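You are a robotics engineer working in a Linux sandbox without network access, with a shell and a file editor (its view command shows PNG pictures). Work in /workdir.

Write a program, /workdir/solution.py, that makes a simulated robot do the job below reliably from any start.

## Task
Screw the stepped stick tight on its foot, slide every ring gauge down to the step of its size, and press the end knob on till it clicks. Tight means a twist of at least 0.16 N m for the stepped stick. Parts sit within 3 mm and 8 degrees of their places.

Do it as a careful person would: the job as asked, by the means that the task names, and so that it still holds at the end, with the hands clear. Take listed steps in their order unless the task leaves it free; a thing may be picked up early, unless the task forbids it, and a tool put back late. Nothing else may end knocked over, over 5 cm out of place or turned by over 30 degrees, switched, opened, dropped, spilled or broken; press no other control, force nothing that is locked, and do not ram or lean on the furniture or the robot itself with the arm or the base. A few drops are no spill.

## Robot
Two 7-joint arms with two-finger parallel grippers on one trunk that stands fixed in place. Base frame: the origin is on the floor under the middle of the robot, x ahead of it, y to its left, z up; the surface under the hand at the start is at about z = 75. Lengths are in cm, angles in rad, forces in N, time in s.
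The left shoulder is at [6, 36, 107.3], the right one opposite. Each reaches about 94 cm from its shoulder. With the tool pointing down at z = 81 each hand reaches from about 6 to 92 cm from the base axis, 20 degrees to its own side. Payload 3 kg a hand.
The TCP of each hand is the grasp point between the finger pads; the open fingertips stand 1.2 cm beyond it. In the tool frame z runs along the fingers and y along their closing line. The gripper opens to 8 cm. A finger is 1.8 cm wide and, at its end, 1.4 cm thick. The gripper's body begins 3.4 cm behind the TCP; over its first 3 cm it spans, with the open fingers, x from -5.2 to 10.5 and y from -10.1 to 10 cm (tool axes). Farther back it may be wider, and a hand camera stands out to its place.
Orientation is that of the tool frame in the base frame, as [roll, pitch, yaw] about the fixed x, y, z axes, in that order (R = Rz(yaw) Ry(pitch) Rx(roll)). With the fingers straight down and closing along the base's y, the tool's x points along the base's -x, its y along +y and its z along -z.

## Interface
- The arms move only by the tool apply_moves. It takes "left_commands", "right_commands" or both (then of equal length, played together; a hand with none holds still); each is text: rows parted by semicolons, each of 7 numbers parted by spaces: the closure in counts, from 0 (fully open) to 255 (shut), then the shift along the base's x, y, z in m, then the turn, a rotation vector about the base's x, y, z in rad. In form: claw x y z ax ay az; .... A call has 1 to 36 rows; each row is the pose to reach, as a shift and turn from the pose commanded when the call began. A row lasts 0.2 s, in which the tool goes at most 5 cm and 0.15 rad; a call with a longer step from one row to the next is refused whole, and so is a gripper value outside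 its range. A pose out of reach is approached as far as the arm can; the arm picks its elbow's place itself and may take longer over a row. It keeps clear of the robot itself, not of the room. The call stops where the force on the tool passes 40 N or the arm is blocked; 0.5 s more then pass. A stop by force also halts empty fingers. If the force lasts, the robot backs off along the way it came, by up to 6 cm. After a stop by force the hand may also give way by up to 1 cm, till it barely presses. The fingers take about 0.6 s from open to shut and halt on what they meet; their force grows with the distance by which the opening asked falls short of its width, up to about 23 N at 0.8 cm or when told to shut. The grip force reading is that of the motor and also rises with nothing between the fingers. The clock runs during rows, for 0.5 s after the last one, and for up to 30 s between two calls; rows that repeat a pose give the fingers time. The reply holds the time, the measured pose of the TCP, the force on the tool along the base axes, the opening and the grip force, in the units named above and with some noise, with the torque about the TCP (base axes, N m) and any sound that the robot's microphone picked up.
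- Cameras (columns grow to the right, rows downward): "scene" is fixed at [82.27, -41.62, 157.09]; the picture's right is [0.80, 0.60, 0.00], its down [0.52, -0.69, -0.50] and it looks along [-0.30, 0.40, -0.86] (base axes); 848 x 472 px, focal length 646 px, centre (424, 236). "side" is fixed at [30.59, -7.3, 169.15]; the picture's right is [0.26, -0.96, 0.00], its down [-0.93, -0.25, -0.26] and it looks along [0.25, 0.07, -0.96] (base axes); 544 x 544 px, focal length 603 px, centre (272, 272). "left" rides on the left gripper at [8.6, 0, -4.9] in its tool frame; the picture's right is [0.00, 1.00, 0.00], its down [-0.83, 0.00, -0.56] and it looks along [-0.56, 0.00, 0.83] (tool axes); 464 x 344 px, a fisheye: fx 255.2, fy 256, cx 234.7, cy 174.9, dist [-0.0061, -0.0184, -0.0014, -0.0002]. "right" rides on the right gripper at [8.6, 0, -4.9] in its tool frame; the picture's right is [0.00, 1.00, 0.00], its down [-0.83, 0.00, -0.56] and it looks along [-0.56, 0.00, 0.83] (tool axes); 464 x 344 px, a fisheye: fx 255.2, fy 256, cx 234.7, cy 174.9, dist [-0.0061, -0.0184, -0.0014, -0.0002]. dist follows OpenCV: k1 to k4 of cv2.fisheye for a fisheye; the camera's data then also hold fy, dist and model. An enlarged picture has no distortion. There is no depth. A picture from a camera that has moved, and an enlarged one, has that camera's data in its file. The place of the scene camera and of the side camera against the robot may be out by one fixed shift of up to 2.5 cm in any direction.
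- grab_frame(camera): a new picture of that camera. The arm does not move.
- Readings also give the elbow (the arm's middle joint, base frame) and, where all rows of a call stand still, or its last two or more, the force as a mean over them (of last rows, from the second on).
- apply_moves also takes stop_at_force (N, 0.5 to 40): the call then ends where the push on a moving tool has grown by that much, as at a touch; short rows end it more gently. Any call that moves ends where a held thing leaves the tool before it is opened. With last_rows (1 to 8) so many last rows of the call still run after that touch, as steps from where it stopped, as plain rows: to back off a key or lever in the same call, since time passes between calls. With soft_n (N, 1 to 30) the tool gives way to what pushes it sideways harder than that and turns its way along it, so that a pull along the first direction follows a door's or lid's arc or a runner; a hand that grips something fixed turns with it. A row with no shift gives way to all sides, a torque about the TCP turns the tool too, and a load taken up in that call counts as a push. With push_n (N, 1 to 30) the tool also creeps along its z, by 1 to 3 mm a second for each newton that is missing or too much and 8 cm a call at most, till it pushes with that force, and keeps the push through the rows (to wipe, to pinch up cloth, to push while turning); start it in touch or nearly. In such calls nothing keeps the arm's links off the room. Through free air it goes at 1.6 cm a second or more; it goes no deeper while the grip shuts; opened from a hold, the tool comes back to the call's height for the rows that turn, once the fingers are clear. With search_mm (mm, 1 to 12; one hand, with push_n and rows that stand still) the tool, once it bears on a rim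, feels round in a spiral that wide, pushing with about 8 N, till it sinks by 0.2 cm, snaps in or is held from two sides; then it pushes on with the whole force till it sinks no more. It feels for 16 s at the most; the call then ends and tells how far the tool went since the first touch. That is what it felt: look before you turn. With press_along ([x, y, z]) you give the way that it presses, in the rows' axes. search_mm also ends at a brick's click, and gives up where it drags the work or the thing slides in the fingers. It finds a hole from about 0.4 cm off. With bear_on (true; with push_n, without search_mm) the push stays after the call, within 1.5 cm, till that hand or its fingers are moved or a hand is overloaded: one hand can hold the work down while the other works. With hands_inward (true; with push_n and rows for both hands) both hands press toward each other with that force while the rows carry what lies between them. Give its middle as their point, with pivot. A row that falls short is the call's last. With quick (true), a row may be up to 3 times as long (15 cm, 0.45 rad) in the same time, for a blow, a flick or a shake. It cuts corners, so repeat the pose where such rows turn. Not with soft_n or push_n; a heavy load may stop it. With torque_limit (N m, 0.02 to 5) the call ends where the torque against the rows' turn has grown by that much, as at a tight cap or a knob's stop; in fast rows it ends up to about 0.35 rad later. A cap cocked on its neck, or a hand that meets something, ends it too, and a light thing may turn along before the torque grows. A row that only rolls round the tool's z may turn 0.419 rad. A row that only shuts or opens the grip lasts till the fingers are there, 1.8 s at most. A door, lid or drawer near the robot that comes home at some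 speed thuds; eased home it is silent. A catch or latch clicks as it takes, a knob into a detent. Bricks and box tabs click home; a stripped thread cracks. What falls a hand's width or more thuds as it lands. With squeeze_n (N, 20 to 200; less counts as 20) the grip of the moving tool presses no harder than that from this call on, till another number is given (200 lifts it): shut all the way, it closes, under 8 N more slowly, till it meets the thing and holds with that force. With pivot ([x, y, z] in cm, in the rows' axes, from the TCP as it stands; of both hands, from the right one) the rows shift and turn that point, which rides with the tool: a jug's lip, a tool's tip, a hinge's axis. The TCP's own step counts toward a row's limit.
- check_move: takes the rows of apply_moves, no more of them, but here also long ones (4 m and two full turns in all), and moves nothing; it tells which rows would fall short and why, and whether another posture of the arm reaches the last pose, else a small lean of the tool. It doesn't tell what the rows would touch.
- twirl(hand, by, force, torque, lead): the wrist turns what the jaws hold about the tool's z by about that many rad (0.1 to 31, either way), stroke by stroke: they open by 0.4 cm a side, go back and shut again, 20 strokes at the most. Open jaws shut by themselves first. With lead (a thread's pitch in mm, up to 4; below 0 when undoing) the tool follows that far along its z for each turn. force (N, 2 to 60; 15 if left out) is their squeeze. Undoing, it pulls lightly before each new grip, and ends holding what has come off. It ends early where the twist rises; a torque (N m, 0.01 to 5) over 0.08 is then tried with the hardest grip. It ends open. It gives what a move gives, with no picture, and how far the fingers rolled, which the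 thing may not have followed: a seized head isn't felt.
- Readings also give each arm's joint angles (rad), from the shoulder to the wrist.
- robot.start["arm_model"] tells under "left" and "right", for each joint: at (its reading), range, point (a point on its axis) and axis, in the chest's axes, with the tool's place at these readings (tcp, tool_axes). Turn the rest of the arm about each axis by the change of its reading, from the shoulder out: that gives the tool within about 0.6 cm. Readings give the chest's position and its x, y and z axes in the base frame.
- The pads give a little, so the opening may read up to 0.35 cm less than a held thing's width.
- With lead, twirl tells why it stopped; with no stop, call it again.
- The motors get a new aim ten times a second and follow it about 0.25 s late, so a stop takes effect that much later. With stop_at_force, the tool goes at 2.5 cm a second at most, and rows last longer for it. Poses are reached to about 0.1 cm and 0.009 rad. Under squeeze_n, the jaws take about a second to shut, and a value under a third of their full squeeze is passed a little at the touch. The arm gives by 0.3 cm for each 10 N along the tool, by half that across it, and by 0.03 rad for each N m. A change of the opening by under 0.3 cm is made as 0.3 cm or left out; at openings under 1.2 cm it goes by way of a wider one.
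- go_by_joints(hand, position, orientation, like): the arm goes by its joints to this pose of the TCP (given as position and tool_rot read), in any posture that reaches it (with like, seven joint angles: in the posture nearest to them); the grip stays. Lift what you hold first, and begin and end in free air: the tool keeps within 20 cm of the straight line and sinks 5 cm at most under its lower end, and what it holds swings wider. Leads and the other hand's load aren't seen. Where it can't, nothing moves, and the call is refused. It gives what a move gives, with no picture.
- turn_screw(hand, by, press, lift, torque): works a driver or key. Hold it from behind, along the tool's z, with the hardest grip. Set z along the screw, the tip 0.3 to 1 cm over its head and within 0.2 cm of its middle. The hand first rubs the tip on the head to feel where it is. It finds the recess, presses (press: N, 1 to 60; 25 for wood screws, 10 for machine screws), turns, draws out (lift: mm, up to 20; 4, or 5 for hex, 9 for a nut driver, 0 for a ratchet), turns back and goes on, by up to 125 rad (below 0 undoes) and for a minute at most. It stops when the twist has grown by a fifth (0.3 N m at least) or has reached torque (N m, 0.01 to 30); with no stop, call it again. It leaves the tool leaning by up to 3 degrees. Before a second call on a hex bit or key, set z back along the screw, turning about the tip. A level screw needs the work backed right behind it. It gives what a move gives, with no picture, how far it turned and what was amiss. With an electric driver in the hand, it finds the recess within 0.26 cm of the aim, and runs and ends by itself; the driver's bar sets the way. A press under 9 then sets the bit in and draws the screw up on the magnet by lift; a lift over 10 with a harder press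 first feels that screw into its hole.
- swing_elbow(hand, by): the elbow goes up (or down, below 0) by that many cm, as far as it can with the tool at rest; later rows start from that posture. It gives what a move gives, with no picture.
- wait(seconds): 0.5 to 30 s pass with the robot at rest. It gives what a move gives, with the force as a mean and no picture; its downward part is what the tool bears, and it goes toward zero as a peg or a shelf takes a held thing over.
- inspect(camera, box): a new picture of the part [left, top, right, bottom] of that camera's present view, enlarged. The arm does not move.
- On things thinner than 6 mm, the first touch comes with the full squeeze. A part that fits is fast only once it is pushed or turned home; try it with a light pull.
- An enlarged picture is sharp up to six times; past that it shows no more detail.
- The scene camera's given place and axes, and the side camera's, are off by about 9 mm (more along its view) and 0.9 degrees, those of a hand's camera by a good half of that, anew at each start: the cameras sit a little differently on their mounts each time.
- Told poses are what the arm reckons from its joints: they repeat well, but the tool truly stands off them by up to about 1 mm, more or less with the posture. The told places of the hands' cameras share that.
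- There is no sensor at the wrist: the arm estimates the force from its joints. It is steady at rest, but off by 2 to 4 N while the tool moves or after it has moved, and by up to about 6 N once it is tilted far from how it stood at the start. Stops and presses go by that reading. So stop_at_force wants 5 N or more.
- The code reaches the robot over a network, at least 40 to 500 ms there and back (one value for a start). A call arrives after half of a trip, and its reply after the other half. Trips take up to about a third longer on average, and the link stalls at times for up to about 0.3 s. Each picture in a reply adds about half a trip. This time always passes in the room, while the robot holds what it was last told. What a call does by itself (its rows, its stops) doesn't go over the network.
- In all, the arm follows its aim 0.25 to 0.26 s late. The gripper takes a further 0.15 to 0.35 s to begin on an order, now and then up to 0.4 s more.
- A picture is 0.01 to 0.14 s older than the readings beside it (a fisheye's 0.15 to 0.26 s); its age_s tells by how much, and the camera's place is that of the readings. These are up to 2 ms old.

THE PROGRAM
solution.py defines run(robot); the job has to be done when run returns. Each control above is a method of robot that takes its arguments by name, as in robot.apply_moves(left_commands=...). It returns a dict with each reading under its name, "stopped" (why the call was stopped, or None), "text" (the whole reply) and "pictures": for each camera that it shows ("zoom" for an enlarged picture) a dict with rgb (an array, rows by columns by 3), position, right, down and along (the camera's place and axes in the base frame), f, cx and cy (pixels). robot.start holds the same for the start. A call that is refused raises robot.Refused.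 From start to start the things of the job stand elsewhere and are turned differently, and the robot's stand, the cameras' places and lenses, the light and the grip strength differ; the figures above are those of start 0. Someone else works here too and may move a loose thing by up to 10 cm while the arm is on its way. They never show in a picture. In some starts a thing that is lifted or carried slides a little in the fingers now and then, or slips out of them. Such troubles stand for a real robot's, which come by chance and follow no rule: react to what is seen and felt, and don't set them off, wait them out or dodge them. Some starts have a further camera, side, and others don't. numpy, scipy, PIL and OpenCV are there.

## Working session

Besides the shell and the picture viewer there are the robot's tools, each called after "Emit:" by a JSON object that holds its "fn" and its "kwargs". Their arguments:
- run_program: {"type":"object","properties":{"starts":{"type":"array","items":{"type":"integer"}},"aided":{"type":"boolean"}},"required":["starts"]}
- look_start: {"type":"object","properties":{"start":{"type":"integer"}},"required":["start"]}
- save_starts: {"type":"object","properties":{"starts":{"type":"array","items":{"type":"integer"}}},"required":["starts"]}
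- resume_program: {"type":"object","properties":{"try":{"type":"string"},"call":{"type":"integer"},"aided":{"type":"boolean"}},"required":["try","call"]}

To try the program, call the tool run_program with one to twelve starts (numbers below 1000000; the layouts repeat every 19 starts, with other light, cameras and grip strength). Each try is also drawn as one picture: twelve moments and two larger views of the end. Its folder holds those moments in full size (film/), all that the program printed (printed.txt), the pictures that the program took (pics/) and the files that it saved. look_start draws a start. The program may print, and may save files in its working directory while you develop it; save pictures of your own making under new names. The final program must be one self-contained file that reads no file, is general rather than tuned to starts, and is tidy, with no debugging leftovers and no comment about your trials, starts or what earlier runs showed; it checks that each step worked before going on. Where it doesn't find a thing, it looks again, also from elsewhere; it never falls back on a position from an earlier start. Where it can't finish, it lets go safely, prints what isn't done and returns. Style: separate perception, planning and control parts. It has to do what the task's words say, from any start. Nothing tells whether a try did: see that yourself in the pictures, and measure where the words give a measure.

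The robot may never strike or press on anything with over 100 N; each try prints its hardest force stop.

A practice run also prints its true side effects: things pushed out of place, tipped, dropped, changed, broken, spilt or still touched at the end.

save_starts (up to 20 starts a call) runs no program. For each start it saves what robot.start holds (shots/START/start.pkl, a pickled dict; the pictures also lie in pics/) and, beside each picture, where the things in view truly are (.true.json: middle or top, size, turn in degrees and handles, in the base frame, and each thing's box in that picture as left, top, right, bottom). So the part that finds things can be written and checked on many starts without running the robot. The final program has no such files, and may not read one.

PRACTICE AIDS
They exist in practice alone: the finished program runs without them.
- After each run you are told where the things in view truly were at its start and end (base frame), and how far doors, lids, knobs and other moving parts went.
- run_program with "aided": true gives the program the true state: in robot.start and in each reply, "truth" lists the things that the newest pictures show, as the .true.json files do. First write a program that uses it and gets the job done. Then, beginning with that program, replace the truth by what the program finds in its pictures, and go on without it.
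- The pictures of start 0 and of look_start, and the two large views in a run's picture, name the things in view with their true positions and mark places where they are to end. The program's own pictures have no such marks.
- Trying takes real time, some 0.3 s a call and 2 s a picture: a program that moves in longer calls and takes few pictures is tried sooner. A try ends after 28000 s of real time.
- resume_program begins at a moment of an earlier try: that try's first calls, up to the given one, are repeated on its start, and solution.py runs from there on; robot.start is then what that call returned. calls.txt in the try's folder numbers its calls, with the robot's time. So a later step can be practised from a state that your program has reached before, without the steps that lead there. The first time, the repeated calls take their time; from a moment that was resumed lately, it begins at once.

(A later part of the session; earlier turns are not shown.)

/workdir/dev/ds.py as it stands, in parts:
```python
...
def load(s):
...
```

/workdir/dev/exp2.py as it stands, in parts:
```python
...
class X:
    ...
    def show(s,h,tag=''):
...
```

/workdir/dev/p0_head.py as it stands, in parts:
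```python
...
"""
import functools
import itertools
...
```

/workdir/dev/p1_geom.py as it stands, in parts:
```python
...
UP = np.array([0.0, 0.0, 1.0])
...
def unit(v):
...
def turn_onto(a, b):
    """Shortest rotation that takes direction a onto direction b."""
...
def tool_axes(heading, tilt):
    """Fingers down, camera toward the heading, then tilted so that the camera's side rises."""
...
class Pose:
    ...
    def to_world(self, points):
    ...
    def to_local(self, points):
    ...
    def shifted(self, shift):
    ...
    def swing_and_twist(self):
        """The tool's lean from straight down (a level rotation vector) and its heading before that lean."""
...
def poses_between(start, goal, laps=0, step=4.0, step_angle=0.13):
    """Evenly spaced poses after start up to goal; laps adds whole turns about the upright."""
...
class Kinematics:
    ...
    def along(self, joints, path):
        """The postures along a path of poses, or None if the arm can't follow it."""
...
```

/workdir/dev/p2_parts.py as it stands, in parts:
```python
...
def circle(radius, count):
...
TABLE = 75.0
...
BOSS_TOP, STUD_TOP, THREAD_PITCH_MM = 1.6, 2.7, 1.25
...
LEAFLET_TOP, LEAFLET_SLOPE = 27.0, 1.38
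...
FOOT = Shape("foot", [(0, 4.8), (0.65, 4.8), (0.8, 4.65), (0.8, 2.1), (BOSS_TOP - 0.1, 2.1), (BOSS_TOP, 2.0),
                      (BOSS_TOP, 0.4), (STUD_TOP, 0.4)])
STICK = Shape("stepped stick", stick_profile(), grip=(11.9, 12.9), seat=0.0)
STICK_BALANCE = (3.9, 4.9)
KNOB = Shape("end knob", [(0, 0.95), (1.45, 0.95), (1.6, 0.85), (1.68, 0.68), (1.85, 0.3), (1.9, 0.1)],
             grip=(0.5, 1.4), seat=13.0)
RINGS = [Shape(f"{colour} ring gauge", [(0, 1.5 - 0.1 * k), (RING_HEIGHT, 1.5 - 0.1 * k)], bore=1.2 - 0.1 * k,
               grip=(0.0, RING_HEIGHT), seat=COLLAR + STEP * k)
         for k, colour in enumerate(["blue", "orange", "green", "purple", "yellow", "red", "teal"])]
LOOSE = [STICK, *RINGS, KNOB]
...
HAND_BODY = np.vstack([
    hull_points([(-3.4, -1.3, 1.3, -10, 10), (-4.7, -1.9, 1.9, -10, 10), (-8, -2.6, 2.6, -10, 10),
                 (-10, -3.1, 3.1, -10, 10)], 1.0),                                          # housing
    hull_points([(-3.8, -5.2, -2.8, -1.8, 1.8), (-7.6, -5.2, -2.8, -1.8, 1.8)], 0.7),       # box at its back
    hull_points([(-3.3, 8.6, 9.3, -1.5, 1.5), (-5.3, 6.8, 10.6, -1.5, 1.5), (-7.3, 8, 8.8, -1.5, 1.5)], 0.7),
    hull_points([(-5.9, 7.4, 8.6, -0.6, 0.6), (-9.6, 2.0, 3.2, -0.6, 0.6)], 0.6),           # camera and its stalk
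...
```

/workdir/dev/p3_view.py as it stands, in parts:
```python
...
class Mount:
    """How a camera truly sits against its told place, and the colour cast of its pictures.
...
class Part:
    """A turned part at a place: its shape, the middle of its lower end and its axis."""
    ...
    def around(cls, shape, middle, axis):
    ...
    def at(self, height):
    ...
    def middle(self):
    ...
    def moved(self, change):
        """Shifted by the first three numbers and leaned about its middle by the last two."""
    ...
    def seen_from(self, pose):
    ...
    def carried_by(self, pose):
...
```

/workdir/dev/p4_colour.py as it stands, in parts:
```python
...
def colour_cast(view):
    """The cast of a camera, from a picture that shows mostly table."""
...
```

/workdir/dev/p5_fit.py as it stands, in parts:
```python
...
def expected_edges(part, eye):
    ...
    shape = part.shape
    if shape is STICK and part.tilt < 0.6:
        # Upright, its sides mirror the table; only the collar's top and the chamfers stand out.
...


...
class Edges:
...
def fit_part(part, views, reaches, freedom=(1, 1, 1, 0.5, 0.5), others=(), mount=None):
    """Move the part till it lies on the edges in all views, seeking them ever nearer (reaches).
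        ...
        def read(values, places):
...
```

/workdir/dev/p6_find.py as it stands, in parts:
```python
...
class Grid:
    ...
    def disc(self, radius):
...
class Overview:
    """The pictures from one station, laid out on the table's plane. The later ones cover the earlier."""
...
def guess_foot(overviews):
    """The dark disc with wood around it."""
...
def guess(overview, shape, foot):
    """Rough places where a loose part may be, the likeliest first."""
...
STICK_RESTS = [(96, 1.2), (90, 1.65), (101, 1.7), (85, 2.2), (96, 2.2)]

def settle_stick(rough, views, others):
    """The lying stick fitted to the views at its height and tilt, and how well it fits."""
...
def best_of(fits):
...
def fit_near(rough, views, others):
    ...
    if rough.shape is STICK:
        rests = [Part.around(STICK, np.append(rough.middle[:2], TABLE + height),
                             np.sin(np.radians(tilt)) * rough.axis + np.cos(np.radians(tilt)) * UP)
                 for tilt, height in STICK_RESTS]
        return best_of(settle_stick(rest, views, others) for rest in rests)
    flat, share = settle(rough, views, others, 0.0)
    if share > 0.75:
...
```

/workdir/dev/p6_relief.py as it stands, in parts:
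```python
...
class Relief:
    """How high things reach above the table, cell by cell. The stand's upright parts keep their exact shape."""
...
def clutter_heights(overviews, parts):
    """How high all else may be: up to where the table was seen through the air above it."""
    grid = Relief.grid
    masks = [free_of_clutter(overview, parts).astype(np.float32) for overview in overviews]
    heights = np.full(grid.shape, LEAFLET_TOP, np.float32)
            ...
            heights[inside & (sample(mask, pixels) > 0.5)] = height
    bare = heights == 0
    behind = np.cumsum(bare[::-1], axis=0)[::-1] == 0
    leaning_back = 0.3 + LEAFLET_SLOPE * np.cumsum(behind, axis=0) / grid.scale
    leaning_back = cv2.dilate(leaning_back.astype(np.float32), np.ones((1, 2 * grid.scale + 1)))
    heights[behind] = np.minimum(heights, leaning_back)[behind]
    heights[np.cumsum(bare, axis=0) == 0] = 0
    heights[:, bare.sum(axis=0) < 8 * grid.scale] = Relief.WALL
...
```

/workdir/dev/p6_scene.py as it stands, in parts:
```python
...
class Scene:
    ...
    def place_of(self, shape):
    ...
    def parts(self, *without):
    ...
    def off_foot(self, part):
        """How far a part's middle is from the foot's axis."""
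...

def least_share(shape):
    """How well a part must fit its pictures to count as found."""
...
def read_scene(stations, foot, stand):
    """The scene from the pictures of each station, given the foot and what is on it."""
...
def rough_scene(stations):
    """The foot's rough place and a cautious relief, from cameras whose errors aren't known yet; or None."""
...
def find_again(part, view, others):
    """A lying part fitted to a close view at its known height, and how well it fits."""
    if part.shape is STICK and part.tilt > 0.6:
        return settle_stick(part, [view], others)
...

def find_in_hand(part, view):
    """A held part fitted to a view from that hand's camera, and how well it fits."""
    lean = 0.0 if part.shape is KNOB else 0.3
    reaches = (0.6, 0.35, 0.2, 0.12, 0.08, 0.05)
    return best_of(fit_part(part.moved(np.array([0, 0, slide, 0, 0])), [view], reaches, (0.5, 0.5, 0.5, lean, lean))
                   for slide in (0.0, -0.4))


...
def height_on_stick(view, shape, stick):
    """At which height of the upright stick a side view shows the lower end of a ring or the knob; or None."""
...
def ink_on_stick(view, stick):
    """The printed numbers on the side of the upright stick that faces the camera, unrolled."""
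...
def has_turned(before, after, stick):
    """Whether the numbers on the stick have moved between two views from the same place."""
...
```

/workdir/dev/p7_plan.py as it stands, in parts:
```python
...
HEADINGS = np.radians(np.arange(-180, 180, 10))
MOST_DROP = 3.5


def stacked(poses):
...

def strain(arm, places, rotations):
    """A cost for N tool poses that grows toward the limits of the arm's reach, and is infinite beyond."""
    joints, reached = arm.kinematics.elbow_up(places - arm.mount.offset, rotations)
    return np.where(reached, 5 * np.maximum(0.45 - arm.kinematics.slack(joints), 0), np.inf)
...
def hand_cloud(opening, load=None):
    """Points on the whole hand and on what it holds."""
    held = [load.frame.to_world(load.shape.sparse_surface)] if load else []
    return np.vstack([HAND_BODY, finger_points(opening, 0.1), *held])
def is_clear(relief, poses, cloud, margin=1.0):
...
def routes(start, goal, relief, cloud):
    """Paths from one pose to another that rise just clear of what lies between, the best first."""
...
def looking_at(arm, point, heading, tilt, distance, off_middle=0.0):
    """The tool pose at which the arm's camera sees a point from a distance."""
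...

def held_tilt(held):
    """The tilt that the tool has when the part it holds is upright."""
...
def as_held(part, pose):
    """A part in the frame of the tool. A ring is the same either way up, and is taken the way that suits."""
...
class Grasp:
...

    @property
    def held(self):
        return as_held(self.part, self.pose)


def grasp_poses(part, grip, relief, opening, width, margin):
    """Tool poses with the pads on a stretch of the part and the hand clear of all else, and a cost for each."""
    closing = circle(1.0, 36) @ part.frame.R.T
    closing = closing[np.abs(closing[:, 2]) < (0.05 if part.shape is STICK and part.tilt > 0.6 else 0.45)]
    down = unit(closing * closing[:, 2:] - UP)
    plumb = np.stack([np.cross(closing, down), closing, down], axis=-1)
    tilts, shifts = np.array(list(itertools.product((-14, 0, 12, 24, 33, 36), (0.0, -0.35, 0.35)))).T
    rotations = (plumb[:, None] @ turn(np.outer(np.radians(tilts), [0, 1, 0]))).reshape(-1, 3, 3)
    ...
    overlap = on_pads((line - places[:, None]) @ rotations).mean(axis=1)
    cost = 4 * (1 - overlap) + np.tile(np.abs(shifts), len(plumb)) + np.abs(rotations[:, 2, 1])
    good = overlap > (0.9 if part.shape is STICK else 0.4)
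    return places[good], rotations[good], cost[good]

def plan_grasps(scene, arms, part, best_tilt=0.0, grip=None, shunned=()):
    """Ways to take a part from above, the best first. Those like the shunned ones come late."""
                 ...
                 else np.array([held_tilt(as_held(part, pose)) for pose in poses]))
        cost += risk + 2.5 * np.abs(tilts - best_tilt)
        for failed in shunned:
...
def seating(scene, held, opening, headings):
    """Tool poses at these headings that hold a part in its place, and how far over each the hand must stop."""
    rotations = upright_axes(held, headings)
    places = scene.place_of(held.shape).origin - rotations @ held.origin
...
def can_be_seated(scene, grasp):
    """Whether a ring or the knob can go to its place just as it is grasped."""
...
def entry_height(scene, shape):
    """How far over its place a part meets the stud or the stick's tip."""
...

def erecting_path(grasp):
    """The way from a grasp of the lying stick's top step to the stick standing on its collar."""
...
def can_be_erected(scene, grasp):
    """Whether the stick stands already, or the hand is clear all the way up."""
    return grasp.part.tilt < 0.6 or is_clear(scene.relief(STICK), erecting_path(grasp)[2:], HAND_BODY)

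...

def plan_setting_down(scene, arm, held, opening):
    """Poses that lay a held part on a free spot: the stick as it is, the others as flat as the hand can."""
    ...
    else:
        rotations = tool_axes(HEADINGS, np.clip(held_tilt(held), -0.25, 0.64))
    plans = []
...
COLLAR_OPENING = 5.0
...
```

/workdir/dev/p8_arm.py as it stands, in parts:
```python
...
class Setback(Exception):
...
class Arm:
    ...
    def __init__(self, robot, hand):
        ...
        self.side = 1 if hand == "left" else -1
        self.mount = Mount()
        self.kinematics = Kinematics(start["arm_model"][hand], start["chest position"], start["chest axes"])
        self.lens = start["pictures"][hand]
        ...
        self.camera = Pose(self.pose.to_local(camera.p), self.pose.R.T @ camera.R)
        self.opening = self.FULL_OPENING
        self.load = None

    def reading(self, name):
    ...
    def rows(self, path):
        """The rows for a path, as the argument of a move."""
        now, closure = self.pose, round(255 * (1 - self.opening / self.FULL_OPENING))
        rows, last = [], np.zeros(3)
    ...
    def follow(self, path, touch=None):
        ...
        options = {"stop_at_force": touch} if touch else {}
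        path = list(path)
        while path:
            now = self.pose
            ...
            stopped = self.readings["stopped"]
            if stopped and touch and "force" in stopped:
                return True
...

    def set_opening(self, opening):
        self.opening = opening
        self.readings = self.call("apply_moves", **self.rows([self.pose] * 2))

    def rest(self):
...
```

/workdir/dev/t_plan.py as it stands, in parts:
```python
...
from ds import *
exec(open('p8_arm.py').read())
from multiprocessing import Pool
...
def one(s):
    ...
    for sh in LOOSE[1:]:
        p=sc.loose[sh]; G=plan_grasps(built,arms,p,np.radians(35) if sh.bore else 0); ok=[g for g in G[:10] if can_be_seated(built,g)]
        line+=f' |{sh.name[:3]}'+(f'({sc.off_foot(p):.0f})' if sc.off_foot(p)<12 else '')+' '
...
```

```bash
cd /workdir/dev; python3 - <<'E'
s=open('p2_parts.py').read()
s=s.replace("grip=(0.5, 1.4), seat=13.0","grip=(0.8, 1.45), seat=13.0")
open('p2_parts.py','w').write(s)
s=open('p6_relief.py').read()
s=s.replace('''    bare = heights == 0
''','''    bare = heights == 0
    half_width = cv2.dilate(ndimage.distance_transform_edt(~bare).astype(np.float32), grid.disc(4)) / grid.scale
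''')
s=s.replace('''    heights[behind] = np.minimum(heights, leaning_back)[behind]
''','''    heights = np.minimum(heights, np.where(behind, leaning_back, 3.2 * half_width))
''')
s=s.replace('''    """How high all else may be: up to where the table was seen through the air above it."""''',
'''    """How high all else may be: up to where the table was seen through the air above it.

    Small things are not much higher than wide, and what hides all the table behind it leans back like a leaflet."""''')
open('p6_relief.py','w').write(s)
s=open('p7_plan.py').read()
s=s.replace("places - arm.mount.offset, rotations)","places, rotations)")
s=s.replace('''    closing = circle(1.0, 36) @ part.frame.R.T
    closing = closing[np.abs(closing[:, 2]) < (0.05 if part.shape is STICK and part.tilt > 0.6 else 0.45)]
''','''    closing = circle(1.0, 72 if abs(part.axis[2]) < 0.5 else 36) @ part.frame.R.T
    closing = closing[np.abs(closing[:, 2]) < 0.45]
''')
s=s.replace("(-14, 0, 12, 24, 33, 36)","(-14, 0, 12, 24, 32, 38)")
s=s.replace("+ np.abs(rotations[:, 2, 1])\n","+ 2 * np.abs(rotations[:, 2, 1])\n")
s=s.replace('''    """Whether the stick stands already, or the hand is clear all the way up."""
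    return grasp.part.tilt < 0.6 or is_clear(scene.relief(STICK), erecting_path(grasp)[2:], HAND_BODY)''',
'''    """Whether the stick stands already, or can swing upright between the pads with the hand clear all the way."""
    if not grasp.part.lies:
        return True
    return abs(grasp.pose.R[2, 1]) < 0.05 and is_clear(scene.relief(STICK), erecting_path(grasp)[2:], HAND_BODY)''')
s=s.replace("MOST_DROP = 3.5\n","MOST_DROP = 3.5\nTHREADING_TILT = np.radians(38)\n")
s=s.replace("np.clip(held_tilt(held), -0.25, 0.64)","np.clip(held_tilt(held), -0.25, THREADING_TILT + 0.05)")
s=s.replace('''    held = [load.frame''','''    held = [load.frame''')
s=s.replace('''def erecting_path''','''def plan_lowering(scene, pose, held, opening):
    """How far over its place a held part is, and the lowest that the hand can bring it at this heading."""
    heading = np.arctan2(pose.R[1, 0], pose.R[0, 0])
    over = pose.to_world(held.origin)[2] - scene.place_of(held.shape).origin[2]
    return over, seating(scene, held, opening, np.array([heading]))[2][0]


def erecting_path''')
s=s.replace('''def held_tilt(held):''','''def side_views(scene, arm):
    """Poses from which the arm's camera sees the whole stand from the side."""
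    poses = [looking_at(arm, scene.foot.at(9.0), arm.side * heading, tilt, 20.0)
             for tilt in (78, 66) for heading in (-25, -45, 0, 25)]
    return [pose for pose in poses if is_clear(scene.relief(), [pose], hand_cloud(8.0))]


def calibration_views(scene, arm):
    """Poses that show the foot from near and far and from several sides."""
    poses = [looking_at(arm, scene.foot.at(1.0), arm.side * heading, *rest) for heading, *rest in
             [(0, 34, 32), (0, 34, 18), (30, 45, 20, 0.25), (90, 10, 19, -0.3), (180, 0, 20), (180, 0, 30, 0.3)]]
    return [pose for pose in poses if is_clear(scene.relief(), [pose], hand_cloud(0.0), margin=2.0)]


def held_tilt(held):''')
s=s.replace('''    rotations = upright_axes''','''    rotations = upright_axes''')
open('p7_plan.py','w').write(s)
s=open('p3_view.py').read()
s=s.replace('''    @property
    def frame(self):''','''    @property
    def lies(self):
        return self.tilt > 0.6

    @property
    def frame(self):''')
open('p3_view.py','w').write(s)
s=open('p5_fit.py').read()
s=s.replace("shape is STICK and part.tilt < 0.6","shape is STICK and not part.lies")
open('p5_fit.py','w').write(s)
s=open('p6_scene.py').read()
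s=s.replace("part.shape is STICK and part.tilt > 0.6","part.shape is STICK and part.lies")
s=s.replace('''def find_in_hand(part, view):
    """A held part fitted to a view from that hand's camera, and how well it fits."""
    lean = 0.0 if part.shape is KNOB else 0.3
    reaches = (0.6, 0.35, 0.2, 0.12, 0.08, 0.05)
    return best_of(fit_part(part.moved(np.array([0, 0, slide, 0, 0])), [view], reaches, (0.5, 0.5, 0.5, lean, lean))
                   for slide in (0.0, -0.4))
''','''def find_in_hand(part, views):
    """A held part fitted to views from that hand's camera, and how well it fits."""
    lean = 0.0 if part.shape is KNOB else 0.3
    return best_of(fit_part(replace(part, origin=part.at(slide)), views, CLOSE_IN, (0.5, 0.5, 0.5, lean, lean))
                   for slide in (0.0, -0.4))


def axis_as_seen(top, views, others):
    """How far sideways the foot or the mounted stick shows from where it is known to be."""
    seen, share = fit_part(top, views, CLOSE_IN[2:], (0.15, 0.15, 0, 0, 0), others)
    shift = seen.origin - top.origin
    return shift if share > 0.15 and np.linalg.norm(shift) < 0.35 else np.zeros(3)


def stick_on_foot(view, scene):
    """How far over its place a side view shows the stick standing on the foot; or None."""
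    place = scene.place_of(STICK)
    stick, share = best_of(fit_part(replace(place, origin=place.at(rise)), [view], CLOSE_IN[1:4], (0, 0, 0.4, 0.05, 0.05))
                           for rise in (0.0, 0.5))
    return stick.origin[2] - place.origin[2] if share > least_share(STICK) else None
''')
s=s.replace('''def least_share''','''CLOSE_IN = (0.6, 0.35, 0.2, 0.12, 0.08, 0.05)


def least_share''')
open('p6_scene.py','w').write(s)

s=open('p8_arm.py').read()
s=s.replace('''        self.opening = self.FULL_OPENING
        self.load = None
''','''        self.opening, self.shut, self.load, self.parked = self.FULL_OPENING, False, None, False
''')
s=s.replace("now, closure = self.pose, round(255 * (1 - self.opening / self.FULL_OPENING))","now, closure = self.pose, 255 if self.shut else round(255 * (1 - self.opening / self.FULL_OPENING))")
s=s.replace('''    def set_opening(self, opening):
        self.opening = opening
        self.readings = self.call("apply_moves", **self.rows([self.pose] * 2))
''','''    def rise(self, height, step=3.0, touch=None):
        """Go straight up, or down if the height is below zero."""
        return self.go_straight(self.pose.shifted(height * UP), step, touch)

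    def set_fingers(self, shut):
        self.shut = shut
        self.readings = self.call("apply_moves", **self.rows([self.pose] * 3))

    def open(self, opening=None):
        """Let go, and open as wide as asked or as the fingers were before they shut."""
        self.opening, self.load = opening or self.opening, None
        self.set_fingers(shut=False)

    def grip(self, width):
        """Shut the fingers on something that should be this wide."""
        self.set_fingers(shut=True)
        if not -0.4 < self.width - width < 0.3:
            raise Setback(f"the fingers shut to {self.width:.1f} cm instead of {width:.1f} cm")

    def lift_elbow(self):
        self.readings = self.call("swing_elbow", hand=self.hand, by=10)
''')
s=s.replace('''        path = list(path)
        while path:''','''        path, self.parked = list(path), False
        while path:''')
s=s.replace('''if stopped and touch and "force" in stopped:''','''if stopped and touch and "as much as was asked" in stopped:''')
open('p8_arm.py','w').write(s)
E
cat > p9_job.py <<'E'

# ======================================================================================================
# The job
# ======================================================================================================

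STATIONS = [(58, 19, 115), (52, 8, 113), (64, 27, 116)]
NUDGES = [(0, 0, 0), (0, 0, 0), (0.14, 0, 0), (-0.14, 0, 0), (0, 0.14, 0), (0, -0.14, 0)]
MOST_SETBACKS_IN_A_ROW, MOST_STEPS = 8, 90


class Job:
    """The state of the work, and its steps. A step may end early, when it has only made room for itself."""

    def __init__(self, robot):
        self.arms = [Arm(robot, "left"), Arm(robot, "right")]
        self.scene, self.shunned, self.cleared = None, [], set()
        self.calibrated = self.up_to_date = self.tight = self.clicked = False
        self.setbacks = 0

    # ---- Moving about --------------------------------------------------------------------------------

    def reach(self, arm, goal, beyond=()):
        """Take an arm to a pose over all that is in the way, if it can go there and on along a further path."""
        unknown = np.full(Relief.grid.shape, LEAFLET_TOP + 6, np.float32)
        relief = self.scene.relief() if self.scene else Relief(unknown)
        for path in routes(arm.pose, goal, relief, hand_cloud(round(arm.width, 1), arm.load)):
            if arm.kinematics.along(arm.joints, [*path, *beyond]) is None:
                continue
            if goal is not arm.parking:
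                for other in self.arms:
                    if other is not arm:
                        self.park(other)
            if arm.can_follow([*path, *beyond]):
                arm.follow(path)
                return True
        return False

    def go(self, arm, goals, then_down=0.0):
        """Take an arm to the first of these poses that it can reach and go down from."""
        if not any(self.reach(arm, goal, poses_between(goal, goal.shifted(-then_down * UP))) for goal in goals):
            raise Setback(f"the {arm.hand} arm finds no way")

    def park(self, arm):
        if not arm.parked:
            self.go(arm, [arm.parking])
            arm.lift_elbow()
            arm.parked = True

    def working_first(self):
        return sorted(self.arms, key=lambda arm: arm.parked)

    # ---- Looking -------------------------------------------------------------------------------------

    def photograph(self, arm):
        """Pictures from a station above the table: those that cover it, and close-ups of all that may be a part."""
        x, y, z = STATIONS[max(self.setbacks - 1, 0) % len(STATIONS)]
        below = np.array([x, arm.side * y, TABLE])
        self.go(arm, [Pose(below + (z - TABLE) * UP, tool_axes(0.0, np.radians(24)))])
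        arm.set_fingers(shut=True)
        wide = arm.picture_of(below, 50)
        arm.mount.cast = colour_cast(wide)
        covering = [wide, *(arm.picture_of(below + (ahead, left, 0), 15) for ahead in (-10, 19) for left in (-14, 14))]
        overview = Overview(covering)
        foot = self.scene.foot if self.calibrated else guess_foot([overview])
        sought = LOOSE[len(self.scene.stand):] if self.calibrated else LOOSE
        roughs = [rough for shape in sought for rough in guess(overview, shape, foot)] if foot else []
        close_ups = [arm.picture_of(rough.middle, rough.shape.length / 2 + 2.5) for rough in roughs]
        arm.open()
        return covering, close_ups

    def calibrate(self):
        """Find the errors of both hands' cameras and the foot's exact place, from views of the foot."""
        places = {}
        for arm in self.working_first():
            views = []
            for pose in calibration_views(self.scene, arm):
                if self.reach(arm, pose):
                    arm.rest()
                    views.append(arm.picture_of(self.scene.foot.at(1.0), 7.0))
            foot, share = fit_part(self.scene.foot, views, (1.5, 1.0, *CLOSE_IN[:5], 0.08), (1, 1, 0, 0, 0),
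                                   mount=arm.mount)
            if len(views) < 3 or share < 0.4:
                raise Setback(f"the {arm.hand} camera does not show the foot well")
            self.scene.foot, places[arm] = foot, foot.origin
        self.scene.foot = Part(FOOT, np.mean(list(places.values()), axis=0), UP)
        for arm, place in places.items():
            arm.mount.offset = self.scene.foot.origin - place
        self.calibrated = True

    def survey(self):
        """Look over the whole table and find everything anew."""
        if self.calibrated:
            self.recheck_stand()
        stations = [self.photograph(arm) for arm in self.working_first()]
        if not self.calibrated:
            self.scene = rough_scene(stations)
            if not self.scene:
                raise Setback("the foot is not to be seen")
            self.calibrate()
        self.scene = read_scene(stations, self.scene.foot, self.scene.stand)
        self.up_to_date = True

    def view_stand(self):
        """A picture of the stand from the side."""
        arm = self.working_first()[0]
        self.go(arm, side_views(self.scene, arm))
        arm.open(max(arm.opening, 4.0))
        return arm.picture_of(self.scene.foot.at(9.0), 7.5)

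    def recheck_stand(self):
        """After a setback the stick may have fallen off the stud, or a part may have dropped into its place."""
        scene = self.scene
        scene.stand = scene.stand or [scene.place_of(STICK)]
        view = self.view_stand()
        if not self.tight and stick_on_foot(view, scene) is None:
            scene.stand = []
        elif self.tight and len(scene.stand) < len(LOOSE):
            shape = LOOSE[len(scene.stand)]
            if height_on_stick(view, shape, scene.stand[0]) is not None:
                scene.stand.append(scene.place_of(shape))

    def look_again(self, arm, part):
        """A close look at a loose part, which may have been moved."""
        view = arm.picture_of(part.middle, part.shape.length / 2 + 1.6)
        seen, share = find_again(part, view, self.scene.parts(part.shape))
        if share < least_share(part.shape):
            raise Setback(f"the {part.shape.name} is not where it was")
        self.scene.loose[part.shape] = seen
        return seen

    # ---- Taking and setting down ---------------------------------------------------------------------

    def loose(self, shape):
        if shape not in self.scene.loose:
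            raise Setback(f"the {shape.name} is not to be seen")
        return self.scene.loose[shape]

    def grasps(self, part, **wishes):
        return plan_grasps(self.scene, self.arms, part, shunned=self.shunned, **wishes)[:16]

    def take(self, grasps):
        """Take a part by the first grasp in reach. Gives that grasp, or None if a close look calls for a new plan."""
        for grasp in grasps:
            above = grasp.pose.shifted((3.5 + 0.6 * grasp.part.shape.length) * UP)
            if self.reach(grasp.arm, above, poses_between(above, grasp.pose)):
                break
        else:
            self.shunned += grasps[:1]
            raise Setback("no grasp is in reach")
        arm = grasp.arm
        arm.open(grasp.opening)
        part = self.look_again(arm, grasp.part)
        shift = (part.frame.to_world(grasp.part.frame.to_local(grasp.pose.p)) - grasp.pose.p
                 if part.shape is STICK and part.lies else part.middle - grasp.part.middle) * (1, 1, 0)
        if np.linalg.norm(shift) > 0.35:
            return None
        grasp = replace(grasp, part=part, pose=grasp.pose.shifted(shift))
        self.shunned.append(grasp)
        arm.go_straight(grasp.pose.shifted(2.0 * UP), step=1.5)
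        if arm.go_straight(grasp.pose, step=0.3, touch=6) and arm.pose.p[2] > grasp.pose.p[2] + 0.3:
            raise Setback(f"the hand met something on its way to the {part.shape.name}")
        arm.grip(grasp.width)
        self.shunned.pop()
        arm.load = as_held(self.scene.loose.pop(part.shape), arm.pose)
        return replace(grasp, pose=arm.pose)

    def set_down(self, arm):
        """Lay what an arm holds on a free spot."""
        poses = plan_setting_down(self.scene, arm, arm.load, arm.opening)
        self.go(arm, [pose.shifted(2.0 * UP) for pose in poses], then_down=2.0)
        arm.rise(-2.0, step=0.3, touch=6)
        part = at_rest(arm.load.carried_by(arm.pose))
        arm.open()
        arm.rise(3.5 + 0.6 * part.shape.length, step=1.5)
        self.look_again(arm, part)

    def put_aside(self, part):
        """Move a part to a free spot; if it is hemmed in, the nearest neighbour that isn't."""
        def distance(other):
            points = other.frame.to_world(other.shape.sparse_surface)
            return 0.0 if other is part else np.linalg.norm(points - part.middle, axis=1).min()

        for other in sorted(self.scene.loose.values(), key=distance):
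            grip = STICK_BALANCE if other.shape is STICK and other.lies else None
            grasps = self.grasps(other, grip=grip) if distance(other) < 10 else []
            if grasps:
                grasp = self.take(grasps)
                if grasp:
                    grasp.arm.rise(2.0, step=0.7)
                    self.set_down(grasp.arm)
                return
        raise Setback(f"the hand has no room to take the {part.shape.name}")

    def aim(self, arm, gap, nudge):
        """Bring what an arm holds in line with the stand, a gap over it, by what its camera shows of both."""
        scene, shape = self.scene, arm.load.shape
        top = scene.stand[0] if scene.stand else scene.foot
        target = scene.place_of(shape).at(entry_height(scene, shape) + gap)
        for _ in range(4):
            arm.rest()
            held = arm.load.carried_by(arm.pose)
            views = ([arm.picture_of(held.at(8.0), 4.5), arm.picture_of(held.origin, 5.5)] if shape is STICK
                     else [arm.picture_of(held.at(-gap / 2), 3.2)])
            held, share = find_in_hand(held, views)
            if share < least_share(shape) / 2:
                raise Setback(f"the {shape.name} does not show in the hand")
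            arm.load = as_held(held, arm.pose)
            seen = target + axis_as_seen(top, views, [held, *scene.stand[1:]]) + nudge
            axes = turn_onto(held.axis, UP) @ arm.pose.R
            arm.go_straight(Pose(seen - axes @ arm.load.origin, axes), step=0.5)
            if np.linalg.norm((seen - held.origin)[:2]) < 0.25 and held.tilt < (0.02 if shape is STICK else 0.1):
                return

    def insert(self, arm, within):
        """Lower what an arm holds onto the stand, till it is in its place or has gone in to within a height of it."""
        scene, shape = self.scene, arm.load.shape
        entry = entry_height(scene, shape)
        self.go(arm, plan_hovering(scene, arm, arm.load, arm.opening, 1.8), then_down=entry + 1.8)
        for nudge in NUDGES:
            self.aim(arm, 1.2, nudge)
            over, lowest = plan_lowering(scene, arm.pose, arm.load, arm.opening)
            if shape.bore:
                arm.rise(max(lowest, 0.08) - over, step=0.4, touch=8)
            else:
                arm.rise(-over, step=0.15, touch=6)
            over = plan_lowering(scene, arm.pose, arm.load, arm.opening)[0]
            if over < within:
                return
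            arm.rise(entry + 1.2 - over, step=1.0)
        raise Setback(f"the {shape.name} does not go on")

    # ---- The steps -----------------------------------------------------------------------------------

    def in_the_way(self):
        """A part that must leave the foot's side while the hand can still get there, or None."""
        scene = self.scene
        built = replace(scene, stand=[scene.place_of(STICK)], loose={})
        near = sorted((part for part in scene.loose.values() if part.shape is not STICK and scene.off_foot(part) < 14),
                      key=scene.off_foot)
        for part in near:
            if part.shape in self.cleared:
                continue
            grasps = plan_grasps(built, self.arms, part, best_tilt(part.shape))[:8]
            if scene.off_foot(part) < 7.0 or not any(g.cost < 3.2 and can_be_seated(built, g) for g in grasps):
                return part
            self.cleared.add(part.shape)
        return near[0] if near and not plan_tightening(scene, self.arms) else None

    def mount_stick(self):
        """Stand the stick on the foot's stud."""
        scene, stick, obstacle = self.scene, self.loose(STICK), self.in_the_way()
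        grasps = [] if obstacle else [grasp for grasp in self.grasps(stick) if can_be_erected(scene, grasp)]
        if not grasps:
            return self.put_aside(obstacle or stick)
        grasp = self.take(grasps)
        if not grasp:
            return
        arm = grasp.arm
        if stick.lies:
            hinge = arm.load.at(np.mean(STICK.grip))
            arm.follow(erecting_path(grasp))
            arm.load = Part(STICK, arm.pose.to_world(hinge) - np.mean(STICK.grip) * UP, UP).seen_from(arm.pose)
        arm.rise(2.0, step=0.7)
        self.insert(arm, within=0.8)
        arm.open()
        scene.stand.append(scene.place_of(STICK))

    def screw_stick(self):
        """Spin the stick down its thread by the top step, then tighten it by the collar."""
        scene, arm = self.scene, self.working_first()[0]
        rise = stick_on_foot(self.view_stand(), scene)
        if rise is None:
            raise Setback("the stick does not stand on the foot")
        grip = scene.place_of(STICK).at(rise + np.mean(STICK.grip) + 0.3)
        self.go(arm, [Pose(grip + 3.5 * UP, tool_axes(heading * arm.side, 0.0)) for heading in (0.5, 1.5, 2.5)], 4.0)
        arm.open(3.0)
        arm.rise(-3.5, step=0.5, touch=6)
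        angle = 2 * np.pi * (10 * max(rise, 0) / THREAD_PITCH_MM + 1.3)
        for _ in range(2):
            arm.twirl(angle / 2)
        arm.open()
        rise = stick_on_foot(self.view_stand(), scene)
        if rise is None or rise > 0.15:
            raise Setback("the stick is not down on the foot")
        self.tighten_collar()

    def tighten_collar(self):
        """Turn the collar with the hardest grip till the fingers slip on it, which takes well over the twist asked."""
        for arm, stroke in plan_tightening(self.scene, self.arms):
            above = stroke[0].shifted((STICK.length + 1.0) * UP)
            if self.reach(arm, above, [*poses_between(above, stroke[0]), *stroke]):
                break
        else:
            raise Setback("the collar is out of reach")
        stick = self.scene.stand[0]
        arm.open(COLLAR_OPENING)
        if arm.go_straight(stroke[0], step=0.5, touch=8) and arm.pose.p[2] > stroke[0].p[2] + 0.3:
            raise Setback("the hand met something on its way to the collar")
        before = None
        for _ in range(10):
            arm.go_straight(stroke[0])
            arm.rest()
            view = arm.picture_of(stick.at(4.0), 3.0)
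            if before and not has_turned(before, view, stick):
                self.tight = True
                return
            before = view
            arm.grip(2 * STICK.radius)
            arm.follow(stroke[1:])
            arm.open()
            arm.follow(stroke[::-1])
        raise Setback("the stick goes on turning")

    def fetch(self, shape):
        """Take a ring or the knob so that it can go to its place. Gives the arm, or None if room was made instead."""
        part = self.loose(shape)
        grasps = [grasp for grasp in self.grasps(part, best_tilt=best_tilt(shape)) if can_be_seated(self.scene, grasp)]
        grasp = self.take(grasps) if grasps else self.put_aside(part)
        if grasp:
            grasp.arm.rise(2.0, step=0.7)
            return grasp.arm
        return None

    def check_seated(self, shape):
        height = height_on_stick(self.view_stand(), shape, self.scene.stand[0])
        if height is None or abs(height - shape.seat) > 0.25:
            raise Setback(f"the {shape.name} is not in its place")
        self.scene.stand.append(self.scene.place_of(shape))

    def slide_on_ring(self, ring):
        arm = self.fetch(ring)
        if arm:
            self.insert(arm, within=entry_height(self.scene, ring) - 0.7)
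            arm.open()
            self.check_seated(ring)

    def put_on_knob(self):
        arm = self.fetch(KNOB)
        if arm:
            self.insert(arm, within=0.45)
            for _ in range(4):
                self.clicked = self.clicked or arm.heard_click
                if not self.clicked:
                    arm.rise(-0.25, step=0.13)
            self.clicked = self.clicked or arm.heard_click
            arm.open()
            self.check_seated(KNOB)

    def press_knob(self):
        """Press on the knob's top with the shut fingers."""
        arm, top = self.working_first()[0], self.scene.place_of(KNOB).at(KNOB.length + 1.2)
        self.go(arm, [Pose(top + 2.0 * UP, tool_axes(heading * arm.side, 0.0)) for heading in (0.0, 1.5, 3.0)], 2.0)
        arm.set_fingers(shut=True)
        arm.rise(-3.2, step=0.12, touch=28)
        self.clicked = arm.heard_click
        arm.rise(4.0, step=1.0)
        arm.open()
        if not self.clicked:
            raise Setback("the knob does not click")

    # ---- The course of the work ----------------------------------------------------------------------

    def remaining(self):
        """What isn't done yet, in its order: the words for each step, and the step."""
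        placed = len(self.scene.stand) if self.scene else 0
        steps = [(placed < 1, "standing the stepped stick on its foot", self.mount_stick),
                 (not self.tight, "screwing the stepped stick tight", self.screw_stick),
                 *((placed <= k, f"sliding down the {ring.name}", functools.partial(self.slide_on_ring, ring))
                   for k, ring in enumerate(RINGS, 1)),
                 (placed < len(LOOSE), "putting on the end knob", self.put_on_knob),
                 (not self.clicked, "pressing the end knob till it clicks", self.press_knob)]
        return [(words, step) for left, words, step in steps if left]

    def let_go(self, arm):
        """Free the hand without dropping anything, and lift it clear."""
        arm.rest()
        if arm.load and arm.width > 0.5:
            with contextlib.suppress(Setback):
                self.set_down(arm)
        if arm.load and arm.width > 0.5:
            arm.rise(TABLE - arm.pose.p[2], step=0.5, touch=6)
        arm.open()
        arm.rise(max(TABLE + 22 - arm.pose.p[2], 0.0), step=2.0)

    def recover(self):
        self.up_to_date = False
        for arm in self.arms:
            if not arm.parked:
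                with contextlib.suppress(Setback):
                    self.let_go(arm)

    def work(self):
        fewest_left = len(self.remaining())
        for _ in range(MOST_STEPS):
            if not self.remaining() or self.setbacks >= MOST_SETBACKS_IN_A_ROW:
                return
            try:
                step = self.remaining()[0][1] if self.up_to_date else self.survey
                step()
            except Setback as setback:
                print(f"Setback: {setback}.")
                self.setbacks += 1
                self.recover()
            if len(self.remaining()) < fewest_left:
                fewest_left, self.setbacks = len(self.remaining()), 0

    def finish(self):
        """Bring both hands clear and say how the work stands."""
        if self.remaining():
            self.recover()
        for arm in self.arms:
            with contextlib.suppress(Setback):
                self.park(arm)
        left = ", ".join(words for words, _ in self.remaining())
        print(f"Not done: {left}." if left else "Done: the stick is tight, the rings are on their steps, the knob clicked.")


def run(robot):
    job = Job(robot)
    try:
        job.work()
    finally:
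        job.finish()
E
python3 - <<'E'
s=open('/workdir/dev/p0_head.py').read()
s=s.replace("import functools","import contextlib\nimport functools")
open('/workdir/dev/p0_head.py','w').write(s)
s=open('/workdir/dev/p8_arm.py').read()
s=s.replace('''        self.mount = Mount()
''','''        self.parking = Pose(np.array([42.0, 36.0 * self.side, 118.0]), tool_axes(np.pi, 0.0))
        self.mount = Mount()
''')
open('/workdir/dev/p8_arm.py','w').write(s)
s=open('/workdir/dev/p7_plan.py').read()
s=s.replace('''def plan_grasps(scene, arms, part, best_tilt=0.0, grip''','''def best_tilt(shape):
    """A ring is best held aslant, so that the stick passes the hand."""
    return THREADING_TILT if shape.bore else 0.0


def plan_grasps(scene, arms, part, tilt=0.0, grip''').replace("np.abs(tilts - best_tilt)","np.abs(tilts - tilt)")
s=s.replace('''def plan_setting_down''','''def at_rest(part):
    """How a part comes to lie when it is let go just over the bare table."""
    if part.shape is STICK and part.lies:
        return lying_stick(part, *STICK_RESTS[0])
    return Part(part.shape, np.append(part.middle[:2], TABLE), UP)


def plan_setting_down''')
open('/workdir/dev/p7_plan.py','w').write(s)
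s=open('/workdir/dev/p6_find.py').read()
s=s.replace('''        rests = [Part.around(STICK, np.append(rough.middle[:2], TABLE + height),
                             np.sin(np.radians(tilt)) * rough.axis + np.cos(np.radians(tilt)) * UP)
                 for tilt, height in STICK_RESTS]
        return best_of(settle_stick(rest, views, others) for rest in rests)
''','''        return best_of(settle_stick(lying_stick(rough, *rest), views, others) for rest in STICK_RESTS)
''')
s=s.replace('''def settle_stick''','''def lying_stick(rough, tilt, height):
    axis = np.sin(np.radians(tilt)) * unit(rough.axis * (1, 1, 0)) + np.cos(np.radians(tilt)) * UP
    return Part.around(STICK, np.append(rough.middle[:2], TABLE + height), axis)


def settle_stick''')
open('/workdir/dev/p6_find.py','w').write(s)
s=open('/workdir/dev/p9_job.py').read()
s=s.replace("best_tilt=best_tilt(shape)","tilt=best_tilt(shape)")
open('/workdir/dev/p9_job.py','w').write(s)
E
cat > wrap.py <<'E'


# ---- dev wrapper (not part of the final program)
import pickle as _pk, time as _tm, sys as _sys, traceback as _tb
_run=run
def run(robot):
    LOG=[]; T={t['name']:t for t in robot.start.get('truth',[]) or []}; NOW=[0.0]; N=[0]; ELB={'left':[],'right':[]}; EV=[]
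    np.set_printoptions(precision=2,suppress=True,linewidth=250)
    def say(*a): print('%5.0f #%d'%(NOW[0],N[0]),*a)
    class R:
        Refused=robot.Refused; start=robot.start
        def __getattr__(s,n):
            def f(**k):
                r=getattr(robot,n)(**k); N[0]+=1
                if 't' in r:
                    NOW[0]=r['t']
                    for h in ELB: ELB[h].append(r[h+'_elbow'])
                for t in r.get('truth',[]) or []: T[t['name']]=t
                for cam,p in (r.get('pictures') or {}).items():
                    fr=_sys._getframe(3); tag=fr.f_code.co_name
                    if tag[0]=='<': tag=fr.f_back.f_code.co_name
                    LOG.append(dict({a:b for a,b in p.items() if a!='rgb'},png=cv2.imencode('.jpg',p['rgb'][:,:,::-1],[1,97])[1],cam=k.get('camera'),tag=tag,t=NOW[0],truth=r.get('truth')))
                ex=[l for l in r['text'].split('\n') if l.startswith('heard')]
                if n=='twirl': ex=[l for l in r['text'].split('\n') if not l.startswith(('t:','left_','right_','chest'))]
                if (r.get('stopped') and 'as much as' not in r['stopped']) or ex: say('   ',n,r.get('stopped'),ex)
                return r
            return f
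    g=globals()
    def err(p):
        t=T.get(p.shape.name)
        return '' if t is None or 'truth' not in robot.start else ' err%s tilt %.0f/%s'%(p.middle-t['centre'],np.degrees(p.tilt),t['tilt'])
    def hook(name,show):
        f=g[name]
        def w(*a,**k):
            r=f(*a,**k); EV.append((name,len(LOG),NOW[0],[(x.shape.name,x.origin,x.axis) for x in (*a,*(r if isinstance(r,tuple) else ())) if isinstance(x,Part)],{h.hand:(h.mount.error,h.mount.offset,h.mount.cast) for h in JOB[0].arms}))
            say('  ',name,'p%d'%(len(LOG)-1),show(r,*a)); return r
        g[name]=w
    mv=lambda r,p,*a:'%s %.2f moved%s tilt %.1f%s'%(p.shape.name[:6],r[1],r[0].origin-p.origin,np.degrees(r[0].tilt),err(r[0]))
    hook('find_again',mv); hook('find_in_hand',mv); hook('axis_as_seen',lambda r,*a:r)
    hook('stick_on_foot',lambda r,*a:r); hook('height_on_stick',lambda r,v,s,*a:(s.name[:6],None if r is None else round(float(r-s.seat),2)))
    hook('has_turned',lambda r,a,b,s:(r,round(float(unit(ink_on_stick(a,s).ravel())@unit(ink_on_stick(b,s).ravel())),2)))
    hook('read_scene',lambda r,*a:'foot %s '%r.foot.origin+'; '.join('%s %s %.0f'%(s.name[:4],p.middle.round(1),np.degrees(p.tilt)) for s,p in r.loose.items())+' MISSING %s'%[s.name for s in LOOSE[len(r.stand):] if s not in r.loose])
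    JOB=[None]
    def meth(cls,name,before=None,after=None):
        f=getattr(cls,name)
        def w(self,*a,**k):
            if cls is Job: JOB[0]=self
            if before: say(name,before(self,*a,**k))
            r=f(self,*a,**k)
            if after: say('  ',name,after(self,r,*a,**k))
            return r
        setattr(cls,name,w)
    for n in ('survey','mount_stick','screw_stick','tighten_collar','put_on_knob','press_knob','recover'): meth(Job,n,lambda s:'')
    meth(Job,'slide_on_ring',lambda s,r:r.name); meth(Job,'put_aside',lambda s,p:p.shape.name)
    meth(Job,'calibrate',after=lambda s,r:[(a.mount.error,a.mount.offset) for a in s.arms])
    meth(Job,'take',after=lambda s,r,gs:r and '%s h%.0f t%.0f c%.1f w%.2f z%.2f'%(r.arm.hand,np.degrees(r.pose.swing_and_twist()[1]),np.degrees(held_tilt(r.held)),r.cost,r.arm.width,r.pose.p[2]))
    f0=Arm.rise
    def rise(self,height,step=3.0,touch=None):
        z=self.pose.p[2]; r=f0(self,height,step,touch)
        if touch or -0.3<height<0: say('     down %.2f of %.2f'%(z-self.pose.p[2],-height),'TOUCH' if r else '','F',self.reading('force'),'' if not self.load or not JOB[0].scene else 'over %.2f'%(self.pose.to_world(self.load.origin)[2]-JOB[0].scene.place_of(self.load.shape).origin[2]))
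        return r
    Arm.rise=rise
    try: _run(R())
    except Exception: _tb.print_exc(file=_sys.stdout)
    finally:
        _pk.dump(dict(log=LOG,ev=EV,start={k:v for k,v in robot.start.items()}),open('log.pkl','wb'))
        E={h:np.array(v) for h,v in ELB.items()}
        say('END pics',len(LOG),'cpu %.0f'%_tm.process_time(),'elbow ymax %.0f ymin %.0f zmin %.0f'%(E['left'][:,1].max(),E['right'][:,1].min(),min(e[:,2].min() for e in E.values())))
E
cat > build.sh <<'E'
#!/bin/sh
cd /workdir/dev
cat p0_head.py p1_geom.py p2_parts.py p3_view.py p4_colour.py p5_fit.py p6_find.py p6_relief.py p6_scene.py p7_plan.py p8_arm.py p9_job.py > final.py
cat final.py "$@" > ../solution.py
python3 -c "import runpy; runpy.run_path('/workdir/solution.py')" && wc -l final.py
E
chmod +x build.sh; ./build.sh wrap.py
sed -i 's/np.radians(35) if sh.bore else 0/best_tilt(sh)/' t_plan.py; python3 t_rel.py >/dev/null; python3 t_plan.py | cut -c1-330
```

```text
2017 final.py
 1 stick l34/-96 c0.2 tight r-3x11 |blu(4) l-153/28 c6.3 d3.1 |ora l-70/38 c1.5 d0.3 |gre l10/38 c1.5 d0.0 |pur r-20/38 c1.5 |yel r-10/38 c1.4 |red l-0/38 c1.4 |tea r60/38 c1.5 |end l-0/0 c0.1 5s
 2 stick NO ['l44/96 c0.5'] tight l37x11 |blu l20/38 c1.7 d1.9 |ora r60/38 c1.5 d0.3 |gre r60/38 c1.5 d0.0 |pur r60/38 c1.5 |yel r175/33 c1.4 |red r-60/38 c1.6 |tea l10/38 c1.5 |end(9) l-0/0 c0.3 6s
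 3 stick NO ['l116/-101 c0.5'] tight r-3x11 |blu(5) RELOC r120/21 c3.3 early l78/5 c2.4 |ora l20/38 c1.5 d0.3 |gre r-20/32 c2.7 d3.2 |pur r50/38 c1.4 |yel r100/38 c1.6 |red r80/32 c2.5 |tea r-10/38 c1.6 |end(8) l-160/0 c0.8 5s
 4 stick l-31/-96 c0.2 tight l37x11 |blu r50/38 c1.4 d1.9 |ora(10) l-80/38 c1.8 d0.3 |gre(9) r-10/38 c1.7 d0.0 |pur r-60/38 c1.6 |yel l10/38 c1.4 |red(10) r20/12 c2.5 |tea(11) r20/12 c2.9 |end l-110/0 c0.3 5s
 5 stick l132/-90 c0.5 tight l27x11 |blu l60/38 c1.9 d1.9 |ora r40/38 c1.4 d0.3 |gre(10) l-0/38 c1.9 d0.0 |pur r133/45 c0.7 |yel(11) r20/12 c2.7 |red(11) r10/12 c2.5 |tea(9) r-20/38 c1.5 |end(8) r20/0 c0.4 5s
 6 stick l103/-90 c0.4 tight r7x11 |blu l20/38 c1.5 d1.9 |ora l-70/38 c1.5 d0.3 |gre(11) l-70/38 c1.5 d0.0 |pur l20/38 c1.7 |yel(9) r-0/38 c1.8 |red(12) r-89/80 c2.7 |tea(10) l-101/32 c1.2 |end l-90/0 c0.2 5s
 7 stick NO ['l64/-90 c0.3'] tight r-3x11 |blu(9) l-80/38 c1.5 d1.9 |ora l10/38 c1.9 d0.3 |gre l30/38 c1.5 d0.0 |pur r14/47 c2.9 |yel(12) l-70/38 c1.5 |red(10) l10/38 c1.8 |tea r150/38 c1.8 |end(12) l-30/0 c0.8 5s
 8 stick l144/96 c0.6 tight l37x11 |blu r50/38 c1.4 d1.9 |ora(11) RELOC l40/12 c3.2 early l40/12 c2.5 |gre r-10/38 c1.7 d0.0 |pur r50/38 c1.5 |yel r-20/38 c1.5 |red r50/38 c1.5 |tea l10/38 c1.4 |end l-0/0 c0.1 6s
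 9 stick l67/101 c0.3 tight r-3x11 |blu(9) l20/38 c1.5 d1.9 |ora l20/38 c1.5 d0.3 |gre r70/38 c1.5 d0.0 |pur r-20/38 c1.5 |yel(10) l40/12 c2.7 |red(4) l-147/19 c3.3 |tea r-60/38 c1.6 |end l-20/0 c0.4 5s
10 stick NO ['l-2/-96 c0.1'] tight r7x11 |blu r50/38 c1.4 d1.9 |ora r70/38 c1.5 d0.3 |gre(5) RELOC l14/-4 c4.5 early l-16/1 c1.9 |pur(6) r-50/-14 c7.9 |yel l30/38 c1.5 |red r-0/38 c1.4 |tea l20/38 c1.5 |end r20/24 c1.2 5s
11 stick l24/-115 c1.6 tight r-3x11 |blu(10) l20/38 c1.5 d1.9 |ora(9) RELOC l80/12 c6.9 early l60/0 c5.4 |gre r-20/38 c1.5 d0.0 |pur l20/38 c1.5 |yel(8) l20/38 c1.6 |red r-1/61 c2.2 |tea r60/38 c1.5 |end RELOC l176/-64 c3.4 early l176/-64 c3.4 5s
13 stick NO ['l-31/96 c0.6'] tight r-3x11 |blu RELOC r20/32 c1.7 early r150/0 c1.6 |ora r-20/38 c1.5 d0.3 |gre r-10/38 c1.9 d0.0 |pur(9) l-130/24 c2.6 |yel r70/38 c1.5 |red l20/38 c1.5 |tea r-20/38 c1.5 |end l-10/0 c0.0 6s
14 stick NO ['l72/-90 c0.9'] tight l27x11 |blu r70/38 c1.5 d1.9 |ora(7) l-70/38 c2.2 d0.2 |gre r-10/38 c1.5 d0.0 |pur r-10/38 c1.4 |yel r-12/74 c1.7 |red(12) l10/38 c1.4 |tea r-10/38 c1.9 |end l-20/38 c2.0 5s
15 stick NO ['r-109/-96 c1.2'] tight l27x11 |blu(9) r-10/38 c1.8 d1.9 |ora r-91/28 c2.1 d0.6 |gre r50/38 c1.4 d0.0 |pur r110/38 c1.6 |yel(9) r104/35 c3.0 |red r-10/38 c1.7 |tea r-10/38 c1.5 |end r10/0 c0.0 5s
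18 stick r-140/85 c0.6 tight l17x11 |blu r60/38 c1.5 d1.9 |ora l-20/38 c1.7 d0.3 |gre(10) r-20/38 c1.5 d0.0 |pur(12) r-10/38 c1.6 |yel r40/38 c1.4 |red(10) r-0/38 c1.9 |tea r40/38 c1.4 |end(4) r-10/12 c3.6 5s
19 stick l24/-90 c0.2 tight l37x11 |blu r-30/38 c1.5 d1.9 |ora l10/38 c1.7 d0.3 |gre r-10/32 c1.7 d3.2 |pur(9) l10/38 c1.7 |yel r-10/32 c1.7 |red(5) l-95/-7 c7.0 |tea(8) r-20/38 c1.6 |end l-140/0 c0.4 4s
```

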